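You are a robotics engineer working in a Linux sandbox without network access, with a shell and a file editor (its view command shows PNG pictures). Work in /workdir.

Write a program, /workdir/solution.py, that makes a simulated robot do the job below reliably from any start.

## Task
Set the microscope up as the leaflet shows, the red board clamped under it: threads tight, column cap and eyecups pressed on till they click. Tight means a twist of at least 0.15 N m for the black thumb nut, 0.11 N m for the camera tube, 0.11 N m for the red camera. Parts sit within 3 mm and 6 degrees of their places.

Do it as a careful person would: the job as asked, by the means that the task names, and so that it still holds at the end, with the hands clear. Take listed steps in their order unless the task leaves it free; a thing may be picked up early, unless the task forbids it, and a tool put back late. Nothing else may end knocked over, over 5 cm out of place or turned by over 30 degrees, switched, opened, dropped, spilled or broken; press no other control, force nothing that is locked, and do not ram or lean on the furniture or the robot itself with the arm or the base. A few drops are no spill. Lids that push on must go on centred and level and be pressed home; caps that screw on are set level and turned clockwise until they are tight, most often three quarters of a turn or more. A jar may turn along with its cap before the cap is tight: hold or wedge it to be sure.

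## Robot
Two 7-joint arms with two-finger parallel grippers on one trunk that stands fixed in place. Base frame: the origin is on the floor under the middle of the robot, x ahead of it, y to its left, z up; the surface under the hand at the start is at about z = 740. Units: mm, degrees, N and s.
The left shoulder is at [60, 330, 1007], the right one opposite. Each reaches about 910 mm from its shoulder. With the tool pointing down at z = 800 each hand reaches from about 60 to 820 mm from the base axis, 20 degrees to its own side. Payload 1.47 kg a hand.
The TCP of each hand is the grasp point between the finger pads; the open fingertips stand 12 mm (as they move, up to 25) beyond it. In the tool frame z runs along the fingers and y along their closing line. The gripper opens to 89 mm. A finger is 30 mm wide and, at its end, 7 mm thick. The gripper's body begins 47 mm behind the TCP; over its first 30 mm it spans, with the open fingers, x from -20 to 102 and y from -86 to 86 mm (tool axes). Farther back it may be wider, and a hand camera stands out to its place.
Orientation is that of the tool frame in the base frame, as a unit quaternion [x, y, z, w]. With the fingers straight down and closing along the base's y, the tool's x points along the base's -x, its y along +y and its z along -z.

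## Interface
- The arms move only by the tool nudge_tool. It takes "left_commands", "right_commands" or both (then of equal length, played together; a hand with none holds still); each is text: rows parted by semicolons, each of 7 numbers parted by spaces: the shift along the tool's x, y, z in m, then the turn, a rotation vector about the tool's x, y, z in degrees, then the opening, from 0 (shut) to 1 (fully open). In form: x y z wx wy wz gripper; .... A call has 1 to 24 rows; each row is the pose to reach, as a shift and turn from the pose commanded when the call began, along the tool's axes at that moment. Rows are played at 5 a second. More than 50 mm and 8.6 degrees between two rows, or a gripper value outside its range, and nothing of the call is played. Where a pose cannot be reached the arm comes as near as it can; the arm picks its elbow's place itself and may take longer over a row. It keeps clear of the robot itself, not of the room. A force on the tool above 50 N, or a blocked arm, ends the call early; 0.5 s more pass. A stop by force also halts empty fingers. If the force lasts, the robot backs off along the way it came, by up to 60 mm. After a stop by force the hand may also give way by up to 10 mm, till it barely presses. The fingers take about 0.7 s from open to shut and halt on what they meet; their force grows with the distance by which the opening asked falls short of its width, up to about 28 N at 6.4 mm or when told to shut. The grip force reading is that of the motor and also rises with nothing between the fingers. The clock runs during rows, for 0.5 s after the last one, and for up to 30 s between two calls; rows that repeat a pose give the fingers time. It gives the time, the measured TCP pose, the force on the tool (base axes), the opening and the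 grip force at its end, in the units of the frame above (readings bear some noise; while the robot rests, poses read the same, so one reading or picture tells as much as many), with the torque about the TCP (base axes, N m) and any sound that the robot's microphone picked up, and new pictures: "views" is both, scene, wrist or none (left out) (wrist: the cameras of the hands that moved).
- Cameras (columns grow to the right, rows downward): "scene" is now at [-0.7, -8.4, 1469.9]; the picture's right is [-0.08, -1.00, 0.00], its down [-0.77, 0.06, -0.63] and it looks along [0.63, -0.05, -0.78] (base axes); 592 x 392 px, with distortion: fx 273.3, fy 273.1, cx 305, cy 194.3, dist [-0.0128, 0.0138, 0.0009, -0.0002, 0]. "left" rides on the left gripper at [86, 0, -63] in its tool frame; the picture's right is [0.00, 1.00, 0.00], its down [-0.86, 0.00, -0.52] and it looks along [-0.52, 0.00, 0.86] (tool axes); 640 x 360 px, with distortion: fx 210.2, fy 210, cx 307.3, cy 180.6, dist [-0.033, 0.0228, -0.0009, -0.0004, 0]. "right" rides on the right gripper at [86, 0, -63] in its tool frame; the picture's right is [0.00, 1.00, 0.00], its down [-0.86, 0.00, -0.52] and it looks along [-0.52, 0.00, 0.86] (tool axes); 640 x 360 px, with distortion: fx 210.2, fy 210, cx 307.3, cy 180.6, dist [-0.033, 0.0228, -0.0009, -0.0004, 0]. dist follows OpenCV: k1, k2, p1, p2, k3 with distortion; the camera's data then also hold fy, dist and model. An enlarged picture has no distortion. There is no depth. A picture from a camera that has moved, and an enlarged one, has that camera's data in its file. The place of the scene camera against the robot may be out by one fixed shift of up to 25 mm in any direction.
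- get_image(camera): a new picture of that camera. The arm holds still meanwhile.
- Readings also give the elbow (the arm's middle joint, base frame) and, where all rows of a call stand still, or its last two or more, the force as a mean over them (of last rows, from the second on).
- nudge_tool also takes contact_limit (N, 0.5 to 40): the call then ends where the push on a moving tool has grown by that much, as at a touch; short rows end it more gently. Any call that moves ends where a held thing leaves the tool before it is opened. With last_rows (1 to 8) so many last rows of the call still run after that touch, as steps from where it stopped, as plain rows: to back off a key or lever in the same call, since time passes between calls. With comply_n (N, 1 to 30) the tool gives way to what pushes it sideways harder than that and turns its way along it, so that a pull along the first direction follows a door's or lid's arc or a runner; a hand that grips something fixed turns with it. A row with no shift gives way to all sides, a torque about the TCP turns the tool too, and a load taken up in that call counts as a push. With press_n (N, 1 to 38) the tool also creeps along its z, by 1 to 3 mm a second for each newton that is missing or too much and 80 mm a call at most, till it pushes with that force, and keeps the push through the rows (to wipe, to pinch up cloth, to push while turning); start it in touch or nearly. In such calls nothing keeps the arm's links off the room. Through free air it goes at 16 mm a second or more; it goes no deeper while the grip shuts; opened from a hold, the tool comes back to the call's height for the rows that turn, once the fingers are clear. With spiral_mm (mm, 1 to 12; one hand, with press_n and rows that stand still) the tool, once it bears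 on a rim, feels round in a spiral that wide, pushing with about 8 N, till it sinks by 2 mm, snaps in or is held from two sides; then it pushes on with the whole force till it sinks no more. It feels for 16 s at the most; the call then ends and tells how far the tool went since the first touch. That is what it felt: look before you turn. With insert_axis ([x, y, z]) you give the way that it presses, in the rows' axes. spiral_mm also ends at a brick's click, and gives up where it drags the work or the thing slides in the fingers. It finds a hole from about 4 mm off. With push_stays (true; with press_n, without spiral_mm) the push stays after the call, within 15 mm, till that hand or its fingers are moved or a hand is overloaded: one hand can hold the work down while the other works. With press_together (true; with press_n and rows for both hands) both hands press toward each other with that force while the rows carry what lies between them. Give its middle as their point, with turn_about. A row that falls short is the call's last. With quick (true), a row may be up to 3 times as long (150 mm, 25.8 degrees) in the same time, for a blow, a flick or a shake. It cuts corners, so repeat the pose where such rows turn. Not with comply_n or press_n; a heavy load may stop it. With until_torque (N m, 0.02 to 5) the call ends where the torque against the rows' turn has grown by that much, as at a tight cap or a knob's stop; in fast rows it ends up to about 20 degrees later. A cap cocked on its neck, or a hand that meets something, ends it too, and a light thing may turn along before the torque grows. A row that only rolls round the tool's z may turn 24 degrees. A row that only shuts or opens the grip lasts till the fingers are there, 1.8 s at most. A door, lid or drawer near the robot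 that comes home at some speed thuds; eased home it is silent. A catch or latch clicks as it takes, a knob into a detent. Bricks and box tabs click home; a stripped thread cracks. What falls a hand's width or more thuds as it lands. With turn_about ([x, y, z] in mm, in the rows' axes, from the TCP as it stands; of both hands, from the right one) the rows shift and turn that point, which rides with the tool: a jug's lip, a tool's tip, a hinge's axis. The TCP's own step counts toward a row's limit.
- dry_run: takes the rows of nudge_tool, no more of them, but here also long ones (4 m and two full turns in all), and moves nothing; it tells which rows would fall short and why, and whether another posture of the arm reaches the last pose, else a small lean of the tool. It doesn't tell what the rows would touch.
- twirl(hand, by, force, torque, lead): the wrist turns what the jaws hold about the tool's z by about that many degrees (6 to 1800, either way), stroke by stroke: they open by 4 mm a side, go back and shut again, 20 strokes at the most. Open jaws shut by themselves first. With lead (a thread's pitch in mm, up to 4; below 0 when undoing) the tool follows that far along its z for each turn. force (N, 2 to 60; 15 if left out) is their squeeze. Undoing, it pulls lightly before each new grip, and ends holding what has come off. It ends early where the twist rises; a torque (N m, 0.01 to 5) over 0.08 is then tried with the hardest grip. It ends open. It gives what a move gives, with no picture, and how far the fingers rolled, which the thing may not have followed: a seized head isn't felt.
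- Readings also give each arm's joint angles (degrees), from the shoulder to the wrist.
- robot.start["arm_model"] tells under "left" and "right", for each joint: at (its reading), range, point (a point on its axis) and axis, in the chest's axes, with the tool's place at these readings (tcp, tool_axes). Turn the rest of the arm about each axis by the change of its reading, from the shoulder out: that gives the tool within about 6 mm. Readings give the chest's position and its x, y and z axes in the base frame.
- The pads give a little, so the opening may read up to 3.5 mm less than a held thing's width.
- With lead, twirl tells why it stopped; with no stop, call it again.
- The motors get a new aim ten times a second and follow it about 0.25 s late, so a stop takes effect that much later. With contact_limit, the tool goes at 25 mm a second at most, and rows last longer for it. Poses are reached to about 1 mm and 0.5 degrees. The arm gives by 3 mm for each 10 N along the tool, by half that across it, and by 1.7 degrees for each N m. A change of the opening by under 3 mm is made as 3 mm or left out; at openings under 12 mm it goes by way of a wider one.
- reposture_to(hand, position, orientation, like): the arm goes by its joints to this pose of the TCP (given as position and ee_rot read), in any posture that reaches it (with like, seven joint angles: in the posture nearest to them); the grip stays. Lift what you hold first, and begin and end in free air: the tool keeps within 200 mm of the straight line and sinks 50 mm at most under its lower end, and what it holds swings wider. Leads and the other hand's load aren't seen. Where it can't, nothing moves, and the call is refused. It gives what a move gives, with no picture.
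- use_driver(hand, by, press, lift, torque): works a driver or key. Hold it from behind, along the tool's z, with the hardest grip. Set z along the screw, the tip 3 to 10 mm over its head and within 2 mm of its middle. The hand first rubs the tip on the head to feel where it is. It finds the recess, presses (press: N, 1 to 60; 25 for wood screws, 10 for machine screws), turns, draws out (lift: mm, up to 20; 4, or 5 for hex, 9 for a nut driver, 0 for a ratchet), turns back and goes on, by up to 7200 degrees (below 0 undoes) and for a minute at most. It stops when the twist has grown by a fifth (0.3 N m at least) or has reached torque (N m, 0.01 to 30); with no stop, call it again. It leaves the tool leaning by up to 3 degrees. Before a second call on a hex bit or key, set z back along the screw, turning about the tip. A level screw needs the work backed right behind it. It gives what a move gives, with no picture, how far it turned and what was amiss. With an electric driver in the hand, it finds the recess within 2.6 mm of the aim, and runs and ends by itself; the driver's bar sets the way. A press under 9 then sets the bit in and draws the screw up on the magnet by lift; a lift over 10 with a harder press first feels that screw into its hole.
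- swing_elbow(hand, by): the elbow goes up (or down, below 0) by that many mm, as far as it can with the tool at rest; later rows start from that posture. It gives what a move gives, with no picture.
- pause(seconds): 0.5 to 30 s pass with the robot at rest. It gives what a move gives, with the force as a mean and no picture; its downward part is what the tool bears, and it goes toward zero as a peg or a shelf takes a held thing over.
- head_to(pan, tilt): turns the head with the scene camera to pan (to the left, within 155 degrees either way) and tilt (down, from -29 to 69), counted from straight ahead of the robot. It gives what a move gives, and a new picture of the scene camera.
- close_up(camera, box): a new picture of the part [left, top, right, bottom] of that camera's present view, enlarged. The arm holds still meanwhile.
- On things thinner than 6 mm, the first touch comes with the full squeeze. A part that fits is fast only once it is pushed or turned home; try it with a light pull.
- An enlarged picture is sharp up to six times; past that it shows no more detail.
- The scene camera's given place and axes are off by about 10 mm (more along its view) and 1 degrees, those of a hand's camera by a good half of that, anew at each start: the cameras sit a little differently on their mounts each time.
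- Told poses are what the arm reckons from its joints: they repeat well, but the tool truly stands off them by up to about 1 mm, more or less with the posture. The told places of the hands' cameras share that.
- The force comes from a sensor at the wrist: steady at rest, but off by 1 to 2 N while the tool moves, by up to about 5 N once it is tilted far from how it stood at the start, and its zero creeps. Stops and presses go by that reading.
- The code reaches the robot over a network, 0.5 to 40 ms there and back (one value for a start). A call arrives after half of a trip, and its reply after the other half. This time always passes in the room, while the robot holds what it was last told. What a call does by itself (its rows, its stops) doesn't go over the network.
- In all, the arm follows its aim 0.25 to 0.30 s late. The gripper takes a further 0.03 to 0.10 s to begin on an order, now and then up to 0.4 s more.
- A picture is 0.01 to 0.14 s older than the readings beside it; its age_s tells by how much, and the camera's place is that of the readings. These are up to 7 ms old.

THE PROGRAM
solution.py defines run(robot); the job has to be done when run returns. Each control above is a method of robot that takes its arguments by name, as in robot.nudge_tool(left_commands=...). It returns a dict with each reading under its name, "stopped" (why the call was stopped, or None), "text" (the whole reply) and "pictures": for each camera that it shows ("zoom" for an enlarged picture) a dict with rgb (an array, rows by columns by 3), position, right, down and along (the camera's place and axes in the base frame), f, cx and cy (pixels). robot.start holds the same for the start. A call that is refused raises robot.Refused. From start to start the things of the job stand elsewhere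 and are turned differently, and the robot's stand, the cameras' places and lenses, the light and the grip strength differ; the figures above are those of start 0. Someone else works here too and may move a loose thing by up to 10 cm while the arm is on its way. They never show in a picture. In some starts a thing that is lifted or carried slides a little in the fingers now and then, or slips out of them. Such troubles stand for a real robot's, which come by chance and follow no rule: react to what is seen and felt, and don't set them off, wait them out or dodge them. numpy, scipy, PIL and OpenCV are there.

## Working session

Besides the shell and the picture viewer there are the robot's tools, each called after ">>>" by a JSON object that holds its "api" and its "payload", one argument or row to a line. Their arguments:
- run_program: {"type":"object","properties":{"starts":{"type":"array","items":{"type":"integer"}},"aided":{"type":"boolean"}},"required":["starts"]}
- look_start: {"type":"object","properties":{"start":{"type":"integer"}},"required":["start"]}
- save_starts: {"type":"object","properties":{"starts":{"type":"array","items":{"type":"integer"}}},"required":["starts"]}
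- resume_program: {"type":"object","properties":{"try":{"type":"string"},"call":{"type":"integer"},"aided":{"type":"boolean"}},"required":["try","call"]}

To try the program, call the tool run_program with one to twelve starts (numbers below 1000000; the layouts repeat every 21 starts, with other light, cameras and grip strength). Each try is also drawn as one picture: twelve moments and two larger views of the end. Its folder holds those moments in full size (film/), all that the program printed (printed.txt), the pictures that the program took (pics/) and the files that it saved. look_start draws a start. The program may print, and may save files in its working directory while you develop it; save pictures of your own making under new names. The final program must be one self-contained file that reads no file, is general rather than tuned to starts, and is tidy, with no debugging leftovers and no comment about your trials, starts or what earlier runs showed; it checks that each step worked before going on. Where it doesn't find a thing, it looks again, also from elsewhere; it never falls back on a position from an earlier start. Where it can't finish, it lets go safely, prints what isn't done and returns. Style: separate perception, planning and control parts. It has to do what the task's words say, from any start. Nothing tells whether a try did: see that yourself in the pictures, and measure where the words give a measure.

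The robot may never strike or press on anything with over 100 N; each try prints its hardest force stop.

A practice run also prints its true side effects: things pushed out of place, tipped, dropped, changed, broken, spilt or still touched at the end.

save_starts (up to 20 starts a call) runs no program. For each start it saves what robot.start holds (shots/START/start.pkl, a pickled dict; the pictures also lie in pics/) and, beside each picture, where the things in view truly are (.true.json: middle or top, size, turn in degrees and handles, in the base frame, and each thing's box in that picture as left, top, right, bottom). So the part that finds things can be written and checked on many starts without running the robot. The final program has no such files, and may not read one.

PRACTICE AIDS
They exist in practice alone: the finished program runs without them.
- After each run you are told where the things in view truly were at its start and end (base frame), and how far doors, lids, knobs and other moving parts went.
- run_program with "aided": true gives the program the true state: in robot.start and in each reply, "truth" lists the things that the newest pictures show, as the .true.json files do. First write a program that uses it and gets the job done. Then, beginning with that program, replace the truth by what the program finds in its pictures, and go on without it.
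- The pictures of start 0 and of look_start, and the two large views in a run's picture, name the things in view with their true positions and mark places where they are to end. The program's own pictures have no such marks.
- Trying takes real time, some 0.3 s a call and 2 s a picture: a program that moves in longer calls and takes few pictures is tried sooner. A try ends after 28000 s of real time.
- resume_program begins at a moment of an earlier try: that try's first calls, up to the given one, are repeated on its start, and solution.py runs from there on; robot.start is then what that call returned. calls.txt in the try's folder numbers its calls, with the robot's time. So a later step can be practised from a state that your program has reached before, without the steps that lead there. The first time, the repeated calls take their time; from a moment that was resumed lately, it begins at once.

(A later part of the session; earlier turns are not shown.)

View /tmp/m.png

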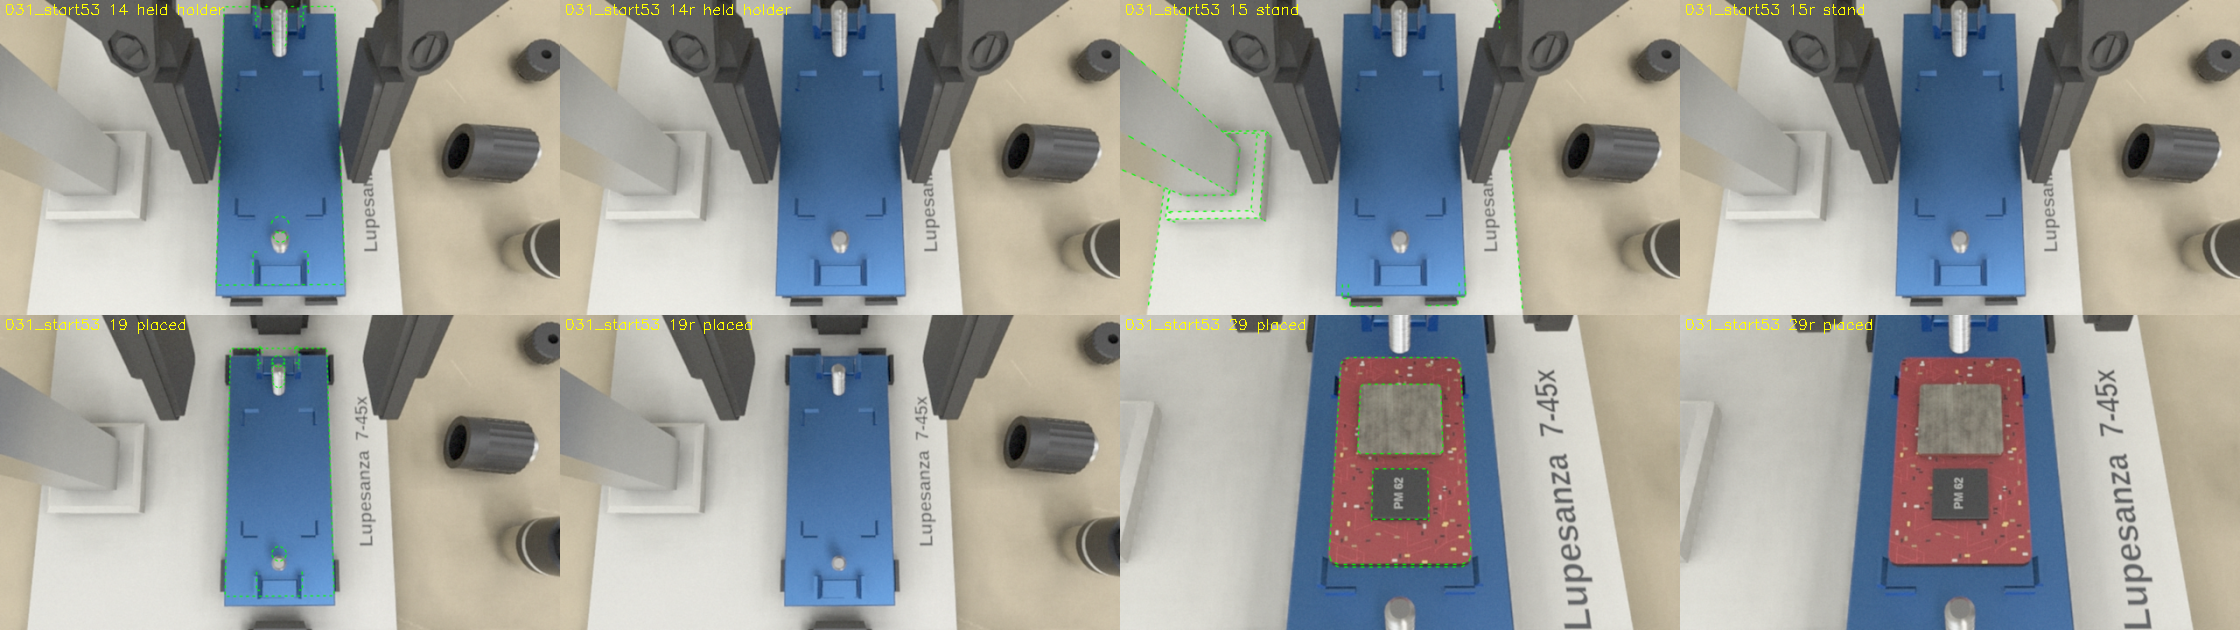

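```bash
cd /workdir/src; cat 30_views.py 45_scene.py
```

```text
# =====================================================================================
# Perception: pictures, and the fit of a shape's edges to them
# =====================================================================================

class Camera:
    """A hand's camera. Its offset (base axes) and its mount correct the place that it is told to have."""

    SIZE = np.array([640, 360])

    def __init__(self, picture, tool):
        self.focal, self.middle = picture['f'], np.array([picture['cx'], picture['cy']])
        self.mount, self.table_colour = pose(), None
        self.normal, self.pull = 0.02 * np.eye(6), np.zeros(6)
        self.align(picture, tool)

    def align(self, picture, tool):
        """Sets the offset from all pictures so far: a part of it is fixed in the base's axes, a part in the tool's."""
        leverage = np.c_[np.eye(3), tool[:3, :3]]
        self.normal += leverage.T @ leverage
        self.pull += leverage.T @ ((tool @ HAND_CAMERA)[:3, 3] - picture['position'])
        self.offset = leverage @ np.linalg.solve(self.normal, self.pull)

    def box_round(self, points):
        """The part of its picture that shows these points of the tool's frame."""
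        local = carry(inverse(HAND_CAMERA @ self.mount), points)
        pixels = (self.middle + self.focal * local[:, :2] / np.maximum(local[:, 2:], 20)).clip(0, self.SIZE)
        half = np.clip((np.ptp(pixels, axis=0) / self.SIZE).max(), 1 / 6, 0.9) * self.SIZE / 2
        middle = ((pixels.min(axis=0) + pixels.max(axis=0)) / 2).clip(half, self.SIZE - half)
        return [*(middle - half), *(middle + half)]


@lru_cache(maxsize=50)
def fingers_at(width):
    return Shape(finger_solids(width), 2.0)


class View:
    """An enlarged picture from a hand whose fingers, at this opening, cover a part of it."""

    def __init__(self, picture, camera, width):
        self.rgb, self.camera, self.mount = picture['rgb'], camera, camera.mount
        self.focal, self.middle = picture['f'], np.array([picture['cx'], picture['cy']])
        axes = np.array([picture['right'], picture['down'], picture['along']], float).T
        self.told = pose(picture['position'] + camera.offset, Rotation.from_matrix(axes).as_matrix())
        self.tool = self.told @ inverse(HAND_CAMERA)
        self.size, self.cover = np.array(self.rgb.shape[1::-1]), [Body(fingers_at(width), self.tool)]

    def uncovered(self):
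        view = copy(self)
        view.cover = []
        return view

    @property
    def frame(self):
        return self.told @ self.mount

    @property
    def eye(self):
        return self.frame[:3, 3]

    def project(self, points):
        local = carry(inverse(self.frame), points)
        return self.middle + self.focal * local[..., :2] / np.maximum(local[..., 2:], 1.0)

    def rays(self, pixels):
        local = np.c_[(pixels - self.middle) / self.focal, np.ones(len(pixels))]
        return local @ self.frame[:3, :3].T

    def holds(self, pixels, border=2):
        return np.all((pixels >= border) & (pixels <= self.size - 1 - border), axis=-1)

    def pixel_size(self, point):
        return carry(inverse(self.frame), point)[..., 2] / self.focal

    @cached_property
    def slopes(self):
        tone = cv2.GaussianBlur(np.sqrt(self.rgb.astype(np.float32) + 6), (0, 0), 0.9)
        red, green, blue = cv2.split(tone)
        tone = cv2.merge([(red + green + blue) / 3, 0.8 * (red - blue), 0.8 * (red - green)])
        return [cv2.Sobel(tone, cv2.CV_32F, dx, 1 - dx, scale=1 / 8) for dx in (1, 0)]

    def steps_across(self, pixels, normals, reach):
        """Offset and strength of the colour step at each pixel along each normal, and the rise in brightness."""
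        offsets = np.arange(-reach - 1, reach + 2, dtype=np.float32)
        tangents = normals[:, ::-1] * (-1, 1)
        slopes = [0, 0]
        for side, axis in product((-1.5, 0, 1.5), (0, 1)):
            at = ((pixels + side * tangents)[:, None] + offsets[:, None] * normals[:, None]).astype(np.float32)
            slopes[axis] += cv2.remap(self.slopes[axis], at, None, cv2.INTER_LINEAR) / 3
        rise, along = (slopes[0] * d[:, :1, None] + slopes[1] * d[:, 1:, None] for d in (normals, tangents))
        across, along = np.linalg.norm(rise, axis=2), np.linalg.norm(along, axis=2)
        before, here, after = across[:, :-2], across[:, 1:-1], across[:, 2:]
        strength = np.where((here >= before) & (here > after), here - 1.5 * along[:, 1:-1], 0).clip(min=0)
        exact = offsets[1:-1] + 0.5 * (before - after) / np.minimum(before - 2 * here + after, -1e-6)
        return exact, strength, rise[:, 1:-1, 0]


def visible_edges(body, view, others=()):
    """Indices, places, tangents and outward normals of the edge points in view, and which are contours."""
    rows = body.shape.edges
    point, first, second, radius = rows[:, :3], rows[:, 3:6], rows[:, 6:9], rows[:, 9]
    sight = unit(carry(inverse(body.frame), view.eye) - point)
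    facing = np.array([np.sum(first * sight, axis=1), np.sum(second * sight, axis=1)])
    contour = facing[0] * facing[1] < 0
    crease = (facing.min(axis=0) > 0.15) & (radius < 1.6)
    mix = np.where(contour, np.abs(facing[::-1]), 1.0)
    out = unit(first * mix[0][:, None] + second * mix[1][:, None])
    tangent = np.cross(first, second)
    local = point + radius[:, None] * out
    keep = np.flatnonzero((contour | crease) & (np.abs(np.sum(tangent * sight, axis=1)) < 0.93))
    keep = keep[view.holds(view.project(carry(body.frame, local[keep])), 4)]
    clear = local + 0.5 * out
    keep = keep[body.shape.distance(clear[keep]) > 0.02]
    for other in (body, *others, *view.cover):
        keep = keep[~other.hides(carry(body.frame, clear[keep]), view.eye)]
    return keep, local[keep], tangent[keep], out[keep], contour[keep]


class EdgeMatch:
    """The colour steps of one view that lie near a body's visible edges."""

    FAINT, CLEAR = 0.035, 0.25

    def __init__(self, body, view, reach, others=()):
        self.body, self.view = body, view
        self.index, self.local, tangents, outward, self.contour = visible_edges(body, view, others)
        self.scale = view.pixel_size(body.centre)
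        if not len(self.local):
            return
        self.pixels, along, out = (view.project(carry(body.frame, self.local + 0.2 * way))
                                   for way in (0, tangents, outward))
        self.normals = unit(along - self.pixels)[:, ::-1] * (1, -1)
        self.normals[np.sum(self.normals * (out - self.pixels), axis=1) < 0] *= -1
        offsets, strength, rise = view.steps_across(self.pixels, self.normals, int(np.clip(reach / self.scale, 3, 60)))
        dark = body.shape.edges[self.index, 10:] > 0
        strength[dark & np.where(self.contour[:, None], rise < -0.15, np.abs(rise) > 0.6)] = 0
        best = np.argsort(-strength, axis=1)[:, :5]
        self.offsets, strength = (np.take_along_axis(a, best, 1) for a in (offsets, strength))
        self.trust = np.clip((strength - self.FAINT) / (self.CLEAR - self.FAINT), 0, 1) ** 0.5

    def misfit(self, tolerance):
        """Offset (pixels) of the likeliest step from each edge point as it now projects, and its weight."""
        went = np.einsum('ij,ij->i', self.view.project(carry(self.body.frame, self.local)) - self.pixels, self.normals)
        offsets = self.offsets - went[:, None]
        weights = self.trust * np.exp(-0.5 * (offsets / max(tolerance / self.scale, 0.7)) ** 2)
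        best = weights.argmax(axis=1)[:, None]
        return np.take_along_axis(offsets, best, 1)[:, 0], np.take_along_axis(weights, best, 1)[:, 0]

    def agreement(self, went, tolerance):
        """How many edge points would lie on steps, for each row of distances (pixels) that they might go."""
        misses = (self.offsets - went[..., None]).astype(np.float32) / np.float32(max(tolerance / self.scale, 0.7))
        return (self.trust * np.exp(-0.5 * misses ** 2)).max(axis=2).sum(axis=1)

    def leverage(self, frame):
        """Pixels that each edge point moves for a unit twist of the body about the frame."""
        camera = self.view.frame
        points = carry(self.body.frame, self.local)
        seen = carry(inverse(camera), points)
        lean = -np.einsum('ij,ij->i', self.normals, seen[:, :2]) / seen[:, 2]
        pull = np.c_[self.normals, lean] * self.view.focal / seen[:, 2:] @ camera[:3, :3].T @ frame[:3, :3]
        return np.c_[pull, np.radians(np.cross(carry(inverse(frame), points), pull))]


COARSE_TO_FINE = ((6.0, 2.5), (3.0, 1.2), (1.6, 0.6), (1.0, 0.3))


class Unknown:
    """A frame that a fit may change: it is expected to stay within a spread (mm, degrees) about a pivot."""

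    def __init__(self, spread, pivot):
        self.weight, self.pivot, self.went = 1 / np.square(spread), pivot, np.zeros(6)


class FreeBody(Unknown):
    def __init__(self, bodies, spread, pivot=None):
        super().__init__(spread, pose(bodies[0].centre) if pivot is None else pivot)
        self.bodies = bodies

    def leverage(self, match):
        return match.leverage(self.pivot) * (match.body in self.bodies)

    def move(self, twist):
        for body in self.bodies:
            body.frame = self.pivot @ frame_of(twist) @ inverse(self.pivot) @ body.frame
        self.pivot = moved(self.pivot, self.pivot[:3, :3] @ twist[:3])


class FreeMount(Unknown):
    def __init__(self, mount):
        super().__init__((5, 5, 5, 0.4, 0.4, 0.4), mount)
        self.went = twist_of(mount)

    def leverage(self, match):
        return -match.leverage(match.view.frame) * (match.view.mount is self.pivot)

    def move(self, twist):
        self.pivot[:] = self.pivot @ frame_of(twist)


def edge_matches(sightings, reach, others):
    shown = list({body: None for body, _ in sightings}) + list(others)
    matches = [EdgeMatch(body, view, reach, [other for other in shown if other is not body]) for body, view in sightings]
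    return [match for match in matches if len(match.local)]


def fit_edges(sightings, unknowns, others=(), stages=COARSE_TO_FINE):
    """Changes the unknowns till the edges of each (body, view) lie on colour steps; gives the share that do."""
    weight = np.concatenate([unknown.weight for unknown in unknowns])
    support = []
    for reach, tolerance in stages:
        matches = edge_matches(sightings, reach, others)
        for _ in range(3):
            normal, support = np.diag(weight), []
            pull = -weight * np.concatenate([unknown.went for unknown in unknowns])
            for match in matches:
                offsets, trust = match.misfit(tolerance)
                leverage = np.hstack([unknown.leverage(match) for unknown in unknowns])
                weighted = leverage.T * trust / (4 * max(tolerance / match.scale, 1) ** 2)
                normal, pull = normal + weighted @ leverage, pull + weighted @ offsets
                support += list(trust)
            for unknown, twist in zip(unknowns, np.linalg.solve(normal, pull).reshape(-1, 6)):
                unknown.move(twist)
                unknown.went += twist
    return np.sum(support) / max(len(support), 20)


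def scout_edges(bodies, views, spread, others, pivot=None):
    """Like fit_edges for bodies that move as one, but first tries many places, so as not to take a wrong edge."""
    sightings, free = list(product(bodies, views)), FreeBody(bodies, spread, pivot)
    matches, chance = edge_matches(sightings, 3 * max(spread[:3]), others), np.random.default_rng(0)
    best = np.zeros((1, 6))
    for share, tolerance, count in ((1, 1.0, 700), (0.35, 0.7, 14), (0.15, 0.5, 10), (0.07, 0.35, 6)):
        tries = np.r_[best, best.repeat(count, axis=0) + chance.normal(size=(len(best) * count, 6)) * share * spread]
        score = sum(match.agreement(tries @ free.leverage(match).T, tolerance) for match in matches)
        best = tries[np.argsort(-(score + 1) * (1 - 0.01 * np.square(tries) @ free.weight))[:30]]
    free.move(best[0])
    free.went += best[0]
    return fit_edges(sightings, [free], others, COARSE_TO_FINE[2:] + COARSE_TO_FINE[3:])


# =====================================================================================
# Perception: what is known of the table, kept up to date by close looks
# =====================================================================================

FIXTURES = [kind for kind in KINDS.values() if not kind.loose]


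class Scene:
    def __init__(self):
        self.things, self.placed, self.sighted, self.outline = [], {}, set(), None

    def others(self, *things):
        return [thing for thing in self.things if thing not in things]

    def loose(self, kind):
        return [thing for thing in self.things if thing.kind is kind and thing not in self.placed.values()]

    def evidence(self, views, explained):
        evidence = [Evidence(view, self.outline) for view in views]
        for item, body in product(evidence, explained):
            item.explain(body)
        return evidence

    def find_fixtures(self, views, finger_views):
        """Finds the table and what stands fixed on it, and with their help how the cameras sit."""
        cameras = {view.camera for view in views}
        for camera in cameras:
            camera.table_colour = table_colour_of([view for view in views if view.camera is camera])
            calibrate_mount([view for view in finger_views if view.camera is camera])
        self.outline = table_outline(self.evidence(views, ()))
        evidence = self.evidence(views, ())
        self.things = [guess.thing for guess in find_things(FIXTURES, evidence, self.outline)]
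        for leaflet in self.loose(KINDS['leaflet']):
            slid = [Guess(Thing(leaflet.kind, leaflet.frame @ shift(y=slide))) for slide in range(-96, 97, 12)]
            leaflet.frame = best_of(slid, self.evidence(views, self.others(leaflet)), self.others(leaflet)).thing.frame
        self.placed = {thing.kind.name: thing for thing in self.things if thing.kind.name == 'base'}
        flat = [thing for thing in self.things if thing.kind.name != 'leaflet']
        sightings = [(thing, view) for thing in flat for view in views_of(thing, evidence, len(views))]
        sightings += [(view.cover[0], view.uncovered()) for view in finger_views]
        unknowns = [FreeMount(camera.mount) for camera in cameras]
        unknowns += [FreeBody([thing], (8, 8, 0.5, 0.1, 0.1, 3)) for thing in flat]
        fit_edges(sightings, unknowns, stages=COARSE_TO_FINE + COARSE_TO_FINE[-1:])

    def find_loose(self, kinds, views):
        """Keeps the loose things that are still where they were and seeks the rest; tells whether all are sure."""
        fixed = [thing for thing in self.things if not thing.kind.loose or thing in self.placed.values()]
        evidence, missing, kept, unsure = self.evidence(views, fixed), list(kinds), [], []
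        for thing in self.others(*fixed):
            guess = best_of([Guess(Thing(thing.kind, thing.frame))], evidence, self.others(thing))
            still = thing.kind.apart(thing.frame, guess.thing.frame)[0] < 4
            if still and guess.support * guess.poise > Guess.SURE and guess.share > 0.1 and thing.kind in missing:
                kept.append(thing)
                missing.remove(thing.kind)
            else:
                unsure.append(replace(guess, thing=thing))
        for item, thing in product(evidence, kept):
            item.explain(thing)
        found = find_things(missing, evidence, self.outline, fixed + kept)
        for guess in found:
            self.settle(guess.thing, guess.thing.centre + Z)
        elsewhere = [old for old in unsure if all(
            new.thing.kind is not old.thing.kind or old.thing.kind.apart(old.thing.frame, new.thing.frame)[0] > 12
            for new in found)]
        ranked = [(guess.support, guess.thing) for guess in found]
        ranked += [(max(old.support * old.poise, Guess.SURE * (old.thing in self.sighted)), old.thing) for old in elsewhere]
        doubts = 0
        for support, thing in sorted(ranked, key=lambda item: -item[0]):
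            if thing.kind in missing:
                missing.remove(thing.kind)
                kept.append(thing)
                doubts += support < Guess.SURE
        self.things = fixed + kept
        return not missing and not doubts

    def settle(self, thing, eye):
        """Takes a thing that is seen nearly in a stable attitude, or nearly on a top, to be so; gives its slack."""
        slack = np.array([1.5, 1.5, 1.5, 2, 2, 2.0])
        if thing.kind.unrest(thing.frame) < 3:
            thing.frame, slack[3:5] = thing.kind.levelled(thing.frame), 0.01
        corners = carry(thing.frame, thing.shape.hull)
        foot = corners[corners[:, 2] < corners[:, 2].min() + 0.3].mean(axis=0)
        fixtures = [other for other in self.things if not other.kind.loose]
        tops = [top for top in TOPS if all(other.distance([[*foot[:2], top + 4]])[0] > -1.5 for other in fixtures)]
        rise = min((top - corners[:, 2].min() for top in tops), key=abs, default=np.inf)
        if -3.5 < rise < 6:
            sight = unit(eye - thing.centre)
            thing.frame, slack[2] = moved(thing.frame, sight * rise / max(sight[2], 0.5)), 0.05
        return slack

    def refit(self, thing, views):
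        """Fits a lying thing to close views; tells whether it is there."""
        def scouted(frame, spread):
            trial = Thing(kind, frame)
            return Guess(trial, support=scout_edges([trial], views, np.array(spread), others)).weigh(evidence).prop(others)

        def worth(guess):
            return guess.support * guess.poise

        def credit(guess):
            return max(guess.support - 0.15, 0) * guess.poise * len(visible_edges(guess.thing, views[-1], others)[0])

        kind, others = thing.kind, self.others(thing)
        evidence = self.evidence(views, others)
        frames = [thing.frame, kind.levelled(thing.frame)][:1 + (kind.unrest(thing.frame) > 1.5)]
        guess = max((scouted(frame, (2.5, 2.5, 1.5, 1.5, 1.5, 3)) for frame in frames), key=worth)
        if worth(guess) < Guess.CLEAR:
            rivals = variants(kind, thing.frame, evidence, True)
            best_of(rivals, evidence, others)
            guess = max([guess, *(rival for rival in rivals if worth(rival) > 1.15 * worth(guess))], key=worth)
        if thing not in self.sighted or worth(guess) < Guess.CLEAR:
            rivals = [scouted(frame, (2.5, 2.5, 2.5, 6, 6, 3)) for frame in lookalikes(guess.thing, views[-1].eye)]
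            guess = max([guess, *(rival for rival in rivals if credit(rival) > 1.1 * credit(guess))], key=credit)
        if guess.support < (Guess.FAIR if guess.share > 0.02 else Guess.SURE if thing in self.sighted else Guess.CLEAR):
            return False
        thing.frame = kind.righted(guess.thing.frame)
        heed_mark(thing, evidence)
        heed_hollow(thing, views[-1], others)
        scout_edges([thing], views[-1:], self.settle(thing, views[-1].eye), others)
        self.sighted.add(thing)
        return True

    def refit_held(self, thing, view):
        """Fits a thing between the pads, where it can only have turned or slid, far only downward; tells if it is seen."""
        tool, others, expected, best = view.tool, self.others(thing), thing.frame, 0.0
        down = unit(tool[:3, 1] * tool[2, 1] - Z)
        stages = [(1, 0), (2.5, 0), (1, 2), *((2, slide) for slide in range(8, 29, 5))]
        for scale, slide in stages[:2 if thing.kind.soft else None]:
            trial = Thing(thing.kind, moved(expected, slide * down))
            if slide == 2:
                evidence = self.evidence([view], others)
                trial.frame = climb(trial.shape, trial.frame, evidence, (4, 0, 4, 0, 8, 0), axes=tool[:3, :3])
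            spread = np.array([2 * scale, 0.3, scale, 0.3, 2 * scale, 0.3])
            support = scout_edges([trial], [view], spread, others, tool)
            if support > max(1.25 * best, Guess.CLEAR if slide else Guess.LIKELY):
                best, thing.frame = support, trial.frame
            if best > Guess.CLEAR:
                break
        return best > 0

    def refit_stand(self, views):
        """Fits what has been set up so far as a whole, along with the arm's own error; tells whether it is there."""
        stand = list(self.placed.values())
        base = stand[0].frame
        upright = shift(*base[:2, 3], TABLE) @ turn(Z, heading(base[:3, 0])) @ inverse(base)
        expected, best = [upright @ thing.frame for thing in stand], 0.0
        for scale in (1, 3, 8):
            trials = [Thing(thing.kind, frame) for thing, frame in zip(stand, expected)]
            spread = np.array([2 * scale, 2 * scale, 1.2, 0.12, 0.12, 0.7 * scale])
            support = scout_edges(trials, views, spread, self.others(*stand))
            if support > max(1.2 * best, Guess.LIKELY):
                best = support
                for thing, trial in zip(stand, trials):
                    thing.frame = trial.frame
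            if best > Guess.SURE:
                break
        return best > 0

    def refit_placed(self, things, views, play):
        """Fits a thing on the microscope, with those that it bears, within its play (mm; across, along its z)."""
        spread = np.array([play[0], play[0], play[1], 1.2 * play[0], 1.2 * play[0], 1.5 * play[0]])
        return scout_edges(things, views, spread, self.others(*things), things[0].frame @ pose(things[0].shape.centre))
```

```bash
cd /workdir/src; cat 40_search.py | sed -n 1,215p; cat ../dev/sh.py
```

```text
# =====================================================================================
# Perception: finding things by their paints
# =====================================================================================

# For each paint: its ranges of brightness, blueness and redness, measured from the table's colour.
PAINTS = {
    'table': ((-0.60, 0.60), (-0.10, 0.08), (-0.15, 0.15)),
    'dark': ((-9.00, -0.58), (-0.15, 0.60), (-0.25, 0.30)),
    'gloss': ((-9.00, -0.33), (0.20, 0.50), (-0.25, 0.30)),
    'pale': ((-0.65, 2.00), (0.06, 0.28), (-0.15, 0.20)),
    'metal': ((-0.80, 2.00), (-0.10, 0.40), (-0.15, 0.20)),
    'mirror': ((-0.80, 2.00), (-0.10, 0.40), (-0.15, 0.20)),
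    'grey': ((-0.70, 0.30), (0.25, 0.45), (-0.10, 0.20)),
    'glass': ((-0.90, 0.30), (0.36, 0.90), (-0.10, 0.25)),
    'red': ((-1.60, 0.40), (-1.50, 0.10), (0.35, 9.00)),
    'blue': ((-1.60, 0.50), (0.70, 9.00), (-0.50, 0.50)),
    'print': ((-9.00, 1.00), (0.07, 0.30), (-0.15, 0.20))}
PAINT_BLUR = (0.2, 0.06, 0.1)


def tones(rgb, table_colour):
    red, green, blue = np.moveaxis(np.log(rgb / table_colour + 0.05), -1, 0)
    brightness = (red + green + blue) / 3
    return np.array([brightness, blue - red - 0.1 * brightness.clip(min=-0.3), red + blue - 2 * green], np.float32)


def table_colour_of(views):
    """The commonest colour of the table's level in the middle of the robot's reach."""
    grid = np.array(list(product(range(430, 830, 10), range(-500, 500, 10), [TABLE])))
    colours = []
    for view in views:
        pixels = view.project(grid)
        columns, rows = pixels[view.holds(pixels)].astype(int).T
        colours.append(cv2.blur(view.rgb, (5, 5))[rows, columns])
    colours = np.vstack(colours).astype(float)
    warmth = np.log((colours[:, 0] + 5) / (colours[:, 2] + 5))
    bright = colours.mean(axis=1) > 0.75 * np.percentile(colours.mean(axis=1), 60)
    near = np.abs(warmth - np.percentile(warmth[bright], 75)) < 0.06
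    return np.median(colours[bright & near], axis=0)


class Evidence:
    """How well each paint fits each pixel of a view, and how well what has been found explains it."""

    SHRINK = 2

    def __init__(self, view, outline=None):
        self.view = view
        small = cv2.resize(view.rgb, tuple(view.size // self.SHRINK), interpolation=cv2.INTER_AREA)
        self.tones = tones(cv2.GaussianBlur(small.astype(np.float32), (0, 0), 0.5), view.camera.table_colour)
        self.tones[0] -= self.usual(0, self.match('table'), 40)
        self.fits = np.array([self.match(paint) for paint in PAINTS])
        self.explained, self.tray = np.maximum(self.backdrop('table'), 0.3), self.backdrop('grey')
        self.fit('metal')[:] *= 0.85 - 0.3 * self.explained
        self.fit('mirror')[:] *= 0.85
        self.fit('dark')[:] = np.maximum(self.fit('dark'), 0.9 * self.fit('gloss'))
        self.depth = np.full(self.explained.shape, np.inf, np.float32)
        self.depth[[0, -1]] = self.depth[:, [0, -1]] = 0
        if outline is not None:
            self.explained[~self.patch(outline)] = 1.0
        for body in view.cover:
            self.explain(body)

    def match(self, paint):
        return np.prod([np.clip(np.minimum(tone - low, high - tone) / blur + 0.5, 0, 1)
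                        for tone, (low, high), blur in zip(self.tones, PAINTS[paint], PAINT_BLUR)], axis=0)

    def usual(self, index, weight, reach):
        """The weighted mean of one tone round each pixel."""
        def smooth(image):
            return cv2.blur(cv2.blur(image, (reach, reach)), (reach, reach))
        mean = np.sum(weight * self.tones[index]) / (weight.sum() + 100)
        return (smooth(weight * self.tones[index]) + 0.02 * mean) / (smooth(weight) + 0.02)

    def backdrop(self, paint):
        """How much each pixel looks like the even surface of this paint round it, or like a shadow on it."""
        brighter, bluer = (self.tones[index] - self.usual(index, self.fit(paint), 30) for index in (0, 1))
        misfit = (brighter / np.where(brighter > 0, 0.25, 0.4)) ** 2 + (bluer / 0.08) ** 2
        return np.exp(-misfit ** 2) * self.fit(paint)

    def fit(self, paint):
        return self.fits[list(PAINTS).index(paint)]

    def patch(self, points):
        """The pixels inside the convex hull of the points."""
        mask = np.zeros(self.explained.shape, np.uint8)
        pixels = (self.view.project(points) + 0.5) / self.SHRINK - 0.5
        hull = cv2.convexHull(np.round(pixels.clip(-2e4, 2e4) * 4).astype(np.int32))
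        return cv2.fillConvexPoly(mask, hull, 1, shift=2) > 0

    def explain(self, body):
        """Enters a body that has been found, so that nothing else is seen in it or behind it."""
        for solid in body.shape.solids:
            corners = carry(body.frame, solid.corners())
            depths = carry(inverse(self.view.frame), corners)[:, 2]
            if depths.max() < 10:
                continue
            inside = self.patch(corners)
            around = cv2.dilate(inside.astype(np.uint8), np.ones((5, 5), np.uint8)) > 0
            fit = {'print': 1.0 - 0.4 * self.fit('dark'), 'grey': self.tray}.get(solid.paint, self.fit(solid.paint))
            self.explained[around] = np.maximum(self.explained, fit)[around]
            if not solid.bore or solid.high - solid.low > 2 * solid.bore:
                self.depth[inside] = np.minimum(self.depth[inside], depths.max())

    def gains(self, probe, frames):
        """Area (mm2) by which the probe at each frame explains more of the view, and its area in view."""
        gain, area = np.zeros((2, len(frames)))
        view, (height, width) = self.view, self.explained.shape
        into = inverse(view.frame)
        centres = frames[:, :3, :3] @ probe.centre + frames[:, :3, 3]
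        depths = carry(into, centres)[:, 2]
        border = -0.7 * probe.radius * view.focal / np.maximum(depths, 1)[:, None]
        shown = np.flatnonzero(view.holds(view.project(centres), border) & (depths > 20))
        lens = np.array([[view.focal, 0, view.middle[0] + 0.5], [0, view.focal, view.middle[1] + 0.5], [0, 0, 1]])
        lens[:2] /= self.SHRINK
        for chunk in np.array_split(shown, len(shown) * len(probe.paints) // 100000 + 1):
            column, row, depth = ((lens @ into[:3] @ frames[chunk]).astype(np.float32) @ probe.points).swapaxes(0, 1)
            depth = np.maximum(depth, 1)
            pixel = ((row / depth).clip(0, height - 1).astype(np.int32) * width
                     + (column / depth).clip(0, width - 1).astype(np.int32))
            sight = np.einsum('nij,ni->nj', frames[chunk, :3, :3], view.eye - centres[chunk])
            weight, front = probe.weights[(sight @ Probe.SIGHTS.T).argmax(axis=1)], self.depth.take(pixel)
            better = self.fits.take(pixel + probe.paints * (height * width)) - self.explained.take(pixel)
            gain[chunk] = np.sum(weight * better * (depth < front), axis=1)
            area[chunk] = np.sum(weight * (front > 0), axis=1)
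        return gain, area


class Probe:
    """A sample of a shape's surface, with the area that each point shows toward each side."""

    SIGHTS = unit([(np.cos(2.4 * k) * np.sqrt(1 - z * z), np.sin(2.4 * k) * np.sqrt(1 - z * z), z)
                   for k, z in enumerate(np.linspace(-0.99, 0.99, 120))])

    def __init__(self, shape, count, only=None):
        points, normals, paints = shape.skin
        names, totals = np.unique(paints[paints == only] if only else paints, return_counts=True)
        quotas = np.minimum(np.ceil(count * np.sqrt(totals) / np.sqrt(totals).sum()), totals).astype(int)
        chosen = np.concatenate([self.spread(np.flatnonzero(paints == name), points + 3 * normals, quota)
                                 for name, quota in zip(names, quotas)])
        points, normals = points[chosen], normals[chosen]
        areas = np.repeat(totals / quotas, quotas) * shape.spacing ** 2
        facing = (self.SIGHTS @ normals.T).clip(min=0)
        for sight, row in zip(self.SIGHTS, facing):
            row[row > 0] *= ~shape.hides((points + 0.5 * normals)[row > 0], shape.centre + 1e4 * sight)
        self.weights = (facing * areas).astype(np.float32)
        self.points = np.c_[points, np.ones(len(points))].T.astype(np.float32)
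        self.paints = np.array([list(PAINTS).index(paint) for paint in paints[chosen]], np.int32)
        self.centre, self.radius = shape.centre, shape.radius

    @staticmethod
    def spread(indices, points, count):
        """Some of the indices whose points lie far apart."""
        chosen, distance = [], np.full(len(indices), np.inf)
        for _ in range(count):
            chosen.append(indices[distance.argmax()])
            distance = np.minimum(distance, np.linalg.norm(points[indices] - points[chosen[-1]], axis=1))
        return chosen

    def score(self, frames, evidence):
        """For each frame: the area newly explained in a typical view, and its share of the area shown."""
        gain, area = np.sum([item.gains(self, frames) for item in evidence], axis=0)
        whole = self.weights.sum(axis=1).mean()
        share = gain / (area + 0.7 * whole)
        return share * whole, share


probe_of = lru_cache(maxsize=None)(Probe)


def climb(shape, frame, evidence, spread, settle=None, axes=np.eye(3), points=400):
    """The frame, searched round the given one within the spread, at which the shape explains most pixels."""
    probe, chance = probe_of(shape, points), np.random.default_rng(0)
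    middle, scatter = np.zeros(6), np.diag(np.array(spread, float))
    evidence = [item for item in evidence if item.gains(probe, frame[None])[1][0] > 0]
    for _ in range(10):
        steps = chance.normal(size=(80, len(scatter))) @ scatter
        twists = middle + steps * (np.arange(80) > 0)[:, None]
        frames = np.tile(frame, (len(twists), 1, 1))
        frames[:, :3, :3] = Rotation.from_rotvec(twists[:, 3:] @ axes.T, degrees=True).as_matrix() @ frame[:3, :3]
        centres = carry(frame, shape.centre) + twists[:, :3] @ axes.T
        frames[:, :3, 3] = centres - frames[:, :3, :3] @ shape.centre
        if settle:
            lowest = (frames[:, 2, :3] @ shape.hull.T).min(axis=1) + frames[:, 2, 3]
            frames[:, 2, 3] += lowest.clip(*settle) - lowest
        pixels = np.zeros(len(frames))
        for item in evidence:
            pixels += item.gains(probe, frames)[0] / item.view.pixel_size(centres) ** 2
        best = np.argsort(-pixels)[:12]
        scatter = np.vstack([0.5 * np.linalg.qr(scatter, mode='r'), (twists[best] - middle) / 4])
        middle = twists[best[:6]].mean(axis=0)
    return frames[best[0]]


def sweep(kind, rest, evidence, outline, others, count):
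    """A few distinct places inside the outline at which a thing of this kind may lie in this attitude."""
    def scatter(yaws, spots):
        frames = np.array([turn(Z, yaw) @ rest for yaw in yaws]).repeat(len(spots), axis=0)
        frames[:, :3, 3] += np.tile(spots, (len(yaws), 1))
        return frames

    step = np.clip(kind.shape.radius / 7, 4, 14)
    low, high = outline.min(axis=0), outline.max(axis=0)
    spots = np.array(list(product(*(np.arange(low[k], high[k], step) for k in (0, 1)), np.add(TABLE, kind.perches))))
    spots = spots[inside(outline, spots) > 5]
    for other in others:
        spots[other.distance(spots * (1, 1, 0) + (TABLE + DECK - 3) * Z) < 0, 2] = TABLE + DECK + 3
        spots = spots[other.distance(spots + 12 * Z) > 0]
    span = 360 / kind.symmetry if abs(rest[2, 2]) > 0.99 else 360
    yaws = np.arange(0, span, 12 if span > 15 else 15) if kind.loose else np.arange(-30, 31, 6)
    rough = probe_of(kind.shape, 40).score(scatter(yaws[::5], spots), evidence)[0]
    rough = np.where(rough == 0, -np.inf, rough).reshape(-1, len(spots)).max(axis=0)
    frames = scatter(yaws, spots[np.argsort(-rough)[:250]])
    scores = probe_of(kind.shape, 200).score(frames, evidence)[0]
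    centres = frames[:, :3, :3] @ kind.shape.centre + frames[:, :3, 3]
"""sh.py RUN shot... [raw] [gN] : overlays of logged fits"""
from lib import *
from PIL import Image
def rundir(r): return '/workdir/runs/'+r if glob.glob('/workdir/runs/'+r) else sorted(glob.glob('/workdir/runs/%s*'%r))[0]
def rec(r): return pickle.load(open(rundir(r)+'/rec.pkl','rb'))
def zooms(r): return sorted(glob.glob(rundir(r)+'/pics/*_zoom.png'),key=lambda f:int(f.split('/')[-1].split('_')[0]))
def view_of_shot(r,R,s):
    Zs=zooms(r); n=sum(x[0]=='close_up' for x in R['replies'])
    p=dict(s['meta'][0]); p['rgb']=np.array(Image.open(Zs[len(Zs)-n+s['index']]).convert('RGB'))
    c=Camera(p,pose()); c.offset=np.zeros(3); c.mount[:]=s['mount']; return View(p,c,s['meta'][1])
if __name__=='__main__':
    r=sys.argv[1]; R=rec(r); ims=[]; g=1.3
    if 'rp' in sys.argv: R['shots']=pickle.load(open('/tmp/shots.pkl','rb'))
    for a in sys.argv[2:]:
        if a[0]=='g': g=float(a[1:])
    for a in sys.argv[2:]:
        if not a[0].isdigit(): continue
        s=R['shots'][int(a.rstrip('r'))]; v=view_of_shot(r,R,s); T=[Thing(KINDS[n],f) for n,f in s['things']]; O=[Thing(KINDS[n],f) for n,f in s['others']]
        im=overlay(v,[] if a[-1]=='r' else T,others=O,gain=g); cv2.putText(im,'%s %s #%d'%(a,s['tag'],s['n']),(4,14),0,.5,(255,255,0),1); ims.append(im)
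    mont(ims,min(len(ims),3 if len(ims)!=4 else 2))
```

```bash
cd /workdir; for f in runs/02[6-9]*/log.txt runs/031*/log.txt; do echo -n "$(dirname $f | cut -d/ -f2) "; sed -n '/== holder/,/== board/p' $f | grep -h "held\|placed holder\|check\|plan" | sed 's/shot.*//; s/plan [0-9.]*s holder//; s/(.*>.*//' | tr -d '\n' | cut -c1-260; echo; done | awk 'NF>1' | cut -c1-250
```

```text
028_start23   right w52 g7/1.0  held True (-0.1 -0.1 0.4 0.1 0.0 0.1) q(0.75)  placed holder (-0.3 0.5 -0.6 0.1 0.0 -0.1) q(0.76)  check felt (0.6 -0.2 -0.0 -0.1 0.2 0.1) seen (0.3 0.2 -0.6 0.1 0.3 -0.0) at (601.2 -38.9 776.7)
028_start24   right w52 g7/1.0  held True (0.5 -0.0 1.6 0.0 -0.1 -0.1) q(0.74)  placed holder (-0.3 0.1 -1.1 0.3 0.0 0.0) q(0.76)  check felt (0.4 0.2 -1.3 0.1 -0.2 0.0) seen (0.1 0.3 -1.1 0.3 -0.2 0.0) at (601.7 -89.6 776.2)
028_start27   right w52 g7/1.0  held True (-0.9 -0.2 1.6 0.0 0.1 -0.1) q(0.66)  placed holder (-0.1 0.4 -1.1 0.2 -0.3 0.0) q(0.63)  check felt (0.5 -0.9 0.6 0.1 0.4 0.0) seen (0.4 -0.6 -1.1 0.4 0.0 0.0) at (601.8 -40.3 776.1)
028_start28   left w6 g27/6.6  held True (3.2 0.1 -1.8 0.0 -9.7 -0.1) q(0.19 0.26 0.27 0.21 0.17 0.19 0.10 0.12)   left w52 g0/0.0  held True (0.4 -0.1 0.9 -0.1 -0.3 -0.1) q(0.71)  placed holder (0.0 0.3 -0.2 0.0 -0.2 -0.1) q(0.77)  check felt (0.3 0
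028_start29   right w52 g7/1.0  held True (-1.3 -0.0 -0.0 0.0 0.3 0.1) q(0.66)  placed holder (-0.2 0.6 0.1 0.8 0.4 -0.2) q(0.73)  check felt (0.5 -0.4 0.8 -0.2 -0.4 0.2) seen (0.3 0.2 0.1 0.6 0.0 0.0) at (602.6 -39.5 777.7)
028_start30   right w52 g7/1.0  held True (-1.0 -0.1 0.5 0.0 0.2 -0.0) q(0.70)  placed holder (0.1 1.2 -0.5 -0.1 0.2 -0.0) q(0.76)  check felt (-0.3 -1.0 -0.5 0.1 -0.2 0.1) seen (-0.1 0.3 -0.5 0.0 -0.0 0.1) at (601.4 60.6 776.9)
028_start32   right w52 g21/1.6  held True (-0.0 -0.1 0.1 0.1 0.1 -0.1) q(0.86)  placed holder (-0.1 -0.5 -0.3 -0.2 0.1 0.1) q(0.80)  check felt (0.3 -0.2 -0.0 0.2 0.1 -0.2) seen (0.2 -0.7 -0.3 0.0 0.2 -0.1) at (601.9 59.1 777.2)
028_start34   right w52 g7/1.0  held True (-2.4 0.2 -0.1 -0.1 0.2 0.3) q(0.76)  placed holder (0.9 0.5 -0.1 -0.1 -0.2 -0.1) q(0.79)  check felt (-0.9 -0.4 2.4 0.2 0.1 -0.0) seen (-0.0 0.1 -0.1 0.1 -0.1 -0.1) at (605.0 61.5 777.5)
028_start36   right w52 g7/1.0  held True (-0.2 -0.1 -1.4 0.0 0.4 0.0) q(0.67)  placed holder (-0.7 -0.1 0.9 0.1 0.2 -0.1) q(0.71)  check felt (0.2 0.1 1.4 0.4 -0.0 0.2) seen (-0.5 0.1 0.9 0.5 0.2 0.1) at (601.5 -39.9 778.7)
028_start38   right w52 g7/1.0  held True (-0.6 -0.9 6.6 0.3 -3.7 0.1) q(0.43 0.43 0.49 0.71)  placed holder (0.2 0.1 -1.2 -0.2 -0.4 0.0) q(0.77)  check felt (-0.2 -0.0 -1.5 0.4 0.3 0.2) seen (0.0 0.0 -1.2 0.1 -0.1 0.3) at (600.1 58.9 776.0)
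028_start39   right w52 g7/1.0  held True (0.6 -0.1 1.3 0.0 0.4 -0.1) q(0.69)  placed holder (0.2 0.5 -1.1 0.1 -0.5 0.1) q(0.72)  check felt (-0.1 -0.2 -1.2 0.2 0.3 -0.1) seen (0.1 0.3 -1.1 0.3 -0.1 0.0) at (602.6 60.1 776.2)
028_start40   right w52 g7/1.0  held True (-0.0 -0.1 0.6 0.0 -0.0 0.0) q(0.75)  placed holder (0.2 -0.3 -0.4 -0.1 0.1 -0.0) q(0.77)  check felt (-0.2 -0.0 -0.3 0.1 -0.0 -0.1) seen (0.0 -0.4 -0.4 -0.1 0.0 -0.1) at (602.7 -40.7 777.1)
029_start42   right w52 g7/1.0  held True (0.1 0.0 0.8 0.0 0.2 0.2) q(0.70)  placed holder (0.1 -0.0 -0.7 0.1 0.1 0.0) q(0.72)  check felt (0.2 0.3 -0.7 0.2 -0.0 -0.0) seen (0.3 0.2 -0.7 0.3 0.0 -0.0) at (602.8 -90.1 776.8)
029_start43   right w52 g7/1.0   #45 t92 nudge r16 p(597.9 -303.0 832.3) F(0.2 -0.4 -0.1) T(0.05 0.03 -0.02) w0.0 g22  stopped in row 4 (right hand): the held thing left the tool; the commanded pose is now the measured one  right w52 g7/1.0  held Tru
029_start45   right w52 g7/1.0  held True (-0.9 -0.1 0.6 0.1 0.2 0.1) q(0.67)  placed holder (-0.0 1.0 -0.4 -0.0 -0.0 0.1) q(0.71)  check felt (-0.2 -0.5 -0.1 -0.1 0.0 -0.1) seen (-0.3 0.5 -0.4 -0.1 0.0 0.1) at (602.0 -89.2 777.0)
029_start46   right w6 g27/7.0  held True (-4.5 -0.1 -1.1 0.1 11.5 -0.2) q(0.16 0.28 0.14 0.16 0.11 0.14 0.09 0.11)   right w52 g7/1.0  held True (0.4 -0.1 0.8 0.0 -0.3 -0.1) q(0.73)  placed holder (0.4 -0.2 -1.0 0.1 0.2 0.1) q(0.72)  check felt (-0.
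029_start47   right w52 g7/1.0  held True (-0.4 -0.1 0.9 0.1 0.3 -0.1) q(0.71)  placed holder (-0.8 1.0 -0.6 -0.1 0.4 -0.1) q(0.75)  check felt (0.4 -0.7 -0.8 0.2 -0.2 0.0) seen (-0.4 0.3 -0.6 0.1 0.2 -0.1) at (601.3 59.9 776.8)
029_start48   right w52 g7/1.0  held True (-0.7 -0.0 0.8 -0.0 0.2 -0.2) q(0.67)  placed holder (0.0 1.2 -0.6 0.2 -0.2 -0.2) q(0.71)  check felt (0.0 -0.6 -0.1 -0.3 0.1 0.2) seen (0.1 0.6 -0.6 -0.1 -0.1 0.0) at (602.1 -39.2 776.7)
029_start49   left w6 g27/6.6  held True (1.9 -0.1 0.2 0.1 -8.8 -0.2) q(0.19 0.24 0.23 0.22 0.16 0.20 0.09 0.11)   left w52 g0/0.0  held True (0.4 -0.0 0.6 0.0 -0.5 0.1) q(0.69)  placed holder (-0.3 -0.7 -0.5 -0.2 0.1 0.0) q(0.74)  check felt (0.0 -0
029_start51   right w52 g7/1.0  held True (-0.2 -0.1 0.9 0.0 0.1 -0.1) q(0.75)  placed holder (-0.1 0.2 -0.6 -0.1 -0.0 -0.1) q(0.77)  check felt (0.1 0.1 -0.3 0.1 0.1 0.0) seen (-0.0 0.3 -0.6 0.1 0.1 -0.1) at (601.8 60.2 776.6)
029_start52   right w52 g7/1.0  held True (-1.1 -0.0 0.1 0.1 0.3 -0.0) q(0.66)  placed holder (-0.1 0.2 -0.4 0.7 0.1 -0.0) q(0.66)  check felt (-0.2 -0.2 0.2 -0.3 -0.1 0.2) seen (-0.3 -0.1 -0.4 0.4 -0.0 0.2) at (601.5 -39.7 777.1)
029_start55   right w52 g0/0.4  held True (-0.6 -0.2 0.2 0.2 -0.1 0.1) q(0.66)  placed holder (-0.1 0.6 -0.4 0.0 0.6 -0.1) q(0.71)  check felt (0.3 -0.6 0.8 0.1 -0.2 -0.0) seen (0.2 -0.0 -0.4 0.1 0.4 -0.2) at (601.6 61.7 777.1)
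029_start57   right w52 g7/1.0  held True (-3.8 0.1 1.5 -0.0 0.7 0.0) q(0.67)   #51 t111 nudge r3 p(601.5 -28.4 785.7) F(0.8 0.8 -1.7) T(0.00 0.05 -0.15) w52.5 g28 {'press_n': 10, 'spiral_mm': 4} the right tool went since the first touch: [-4.2, -5.4
029_start58   right w6 g7/5.6  held True (2.6 -0.1 3.5 -0.1 -17.4 0.3) q(0.11 0.51)   left w52 g21/1.6  held True (0.4 -0.1 0.4 -0.1 -0.1 0.2) q(0.76)  placed holder (-0.7 -0.6 -0.6 0.0 -0.1 0.1) q(0.82)  check felt (-0.2 -0.2 -0.6 0.1 0.0 0.0) seen 
031_start44   right w52 g7/1.0  held True (-1.0 -0.0 1.1 0.1 0.2 0.1) q(0.67)  placed holder (-0.0 0.1 -0.1 0.3 -0.1 -0.0) q(0.70)  check felt (0.5 0.1 -0.2 0.1 0.1 0.0) seen (0.4 0.2 -0.1 0.4 0.0 -0.0) at (601.5 -39.9 776.3)
031_start46   right w6 g27/7.0  held False (0.0 0.0 -0.0 -0.0 0.0 0.0) q(0.08 0.08 0.19 0.07 0.06 0.05 0.08 0.08)   right w52 g7/1.0  held True (-0.3 -0.0 0.9 -0.0 -0.0 0.0) q(0.72)  placed holder (0.5 0.1 -0.6 0.1 0.1 0.0) q(0.76)  check felt (-0.0 
031_start47   right w52 g27/1.8  held True (-0.1 -0.0 0.4 0.1 -0.2 0.2) q(0.70)  placed holder (-0.2 0.4 -0.3 0.2 0.2 -0.1) q(0.76)  check felt (0.2 0.7 -0.3 0.1 0.1 0.2) seen (0.4 0.2 -0.3 -0.1 -0.1 0.0) at (602.8 61.0 777.5)
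031_start50   right w52 g7/1.0  held True (-0.5 -0.1 0.6 -0.0 -0.1 0.2) q(0.70)  placed holder (0.2 0.3 -0.6 0.1 -0.0 0.0) q(0.75)  check felt (-0.2 -0.4 -0.4 -0.2 0.1 -0.1) seen (-0.0 -0.1 -0.6 -0.0 0.1 -0.1) at (602.0 -39.8 776.9)
031_start53   right w52 g21/1.6  held True (-7.0 -0.2 6.5 0.1 -1.2 0.0) q(0.40 0.61)  placed holder (0.2 0.7 1.1 1.0 0.1 0.0) q(0.53)  check felt (0.1 0.3 1.2 0.2 -0.1 0.1) seen (0.4 1.0 1.1 1.2 -0.0 0.1) at (600.9 62.0 778.0)
031_start54   right w52 g7/1.0  held True (-0.9 -0.1 0.9 0.0 0.3 0.0) q(0.69)  placed holder (0.0 1.0 -0.3 0.0 -0.1 -0.0) q(0.74)  check felt (0.3 -0.6 0.1 0.1 0.2 -0.2) seen (0.4 0.3 -0.3 0.1 0.1 -0.3) at (602.4 60.4 776.6)
031_start56   right w52 g7/1.0  held True (0.2 0.0 0.8 0.0 0.2 -0.1) q(0.73)  placed holder (-0.1 -0.1 -0.7 0.1 0.2 -0.1) q(0.75)  check felt (0.1 0.2 -0.8 0.1 -0.1 -0.1) seen (0.0 0.2 -0.7 0.2 0.1 -0.1) at (602.0 60.4 776.3)
031_start57   right w52 g7/1.0  held True (-0.7 0.1 1.2 0.1 0.5 0.0) q(0.68)  placed holder (0.1 0.9 -0.2 0.1 -0.0 -0.0) q(0.72)  check felt (-0.3 -0.3 0.2 -0.2 0.0 0.1) seen (-0.2 0.6 -0.2 -0.1 -0.0 0.1) at (602.1 -40.1 776.1)
031_start59   right w52 g7/1.0  held True (-0.6 -0.1 0.3 0.0 0.1 -0.0) q(0.73)  placed holder (0.4 0.3 -0.3 -0.3 -0.1 -0.5) q(0.79)  check felt (-0.5 -0.2 1.6 0.2 0.3 0.4) seen (-0.2 0.1 -0.3 -0.1 0.1 -0.1) at (601.9 60.0 776.9)
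031_start60   right w52 g7/1.0  held True (-0.8 -0.3 5.9 0.1 -1.6 -0.0) q(0.33 0.71)  placed holder (-0.2 0.4 -0.4 -0.5 0.1 -0.2) q(0.76)  check felt (-0.0 -0.1 0.1 0.5 0.1 -0.1) seen (-0.3 0.3 -0.4 -0.0 0.2 -0.3) at (600.2 61.1 776.7)
031_start61   right w52 g7/1.0  held True (-3.1 -0.1 2.1 0.1 0.2 -0.2) q(0.72)  placed holder (0.1 0.3 -0.4 0.0 0.2 -0.0) q(0.77)  check felt (0.1 -0.1 1.4 -0.0 -0.0 0.1) seen (0.3 0.2 -0.4 0.0 0.2 0.1) at (602.3 -39.8 775.4)
031_start63   right w52 g7/1.0  held True (-0.7 0.0 0.4 0.2 0.2 0.1) q(0.63)  placed holder (-0.0 1.2 -0.2 0.1 -0.2 -0.3) q(0.70)  check felt (0.2 -0.7 1.4 -0.3 0.2 0.2) seen (0.2 0.5 -0.2 -0.2 -0.0 -0.1) at (602.8 -89.5 777.3)
```

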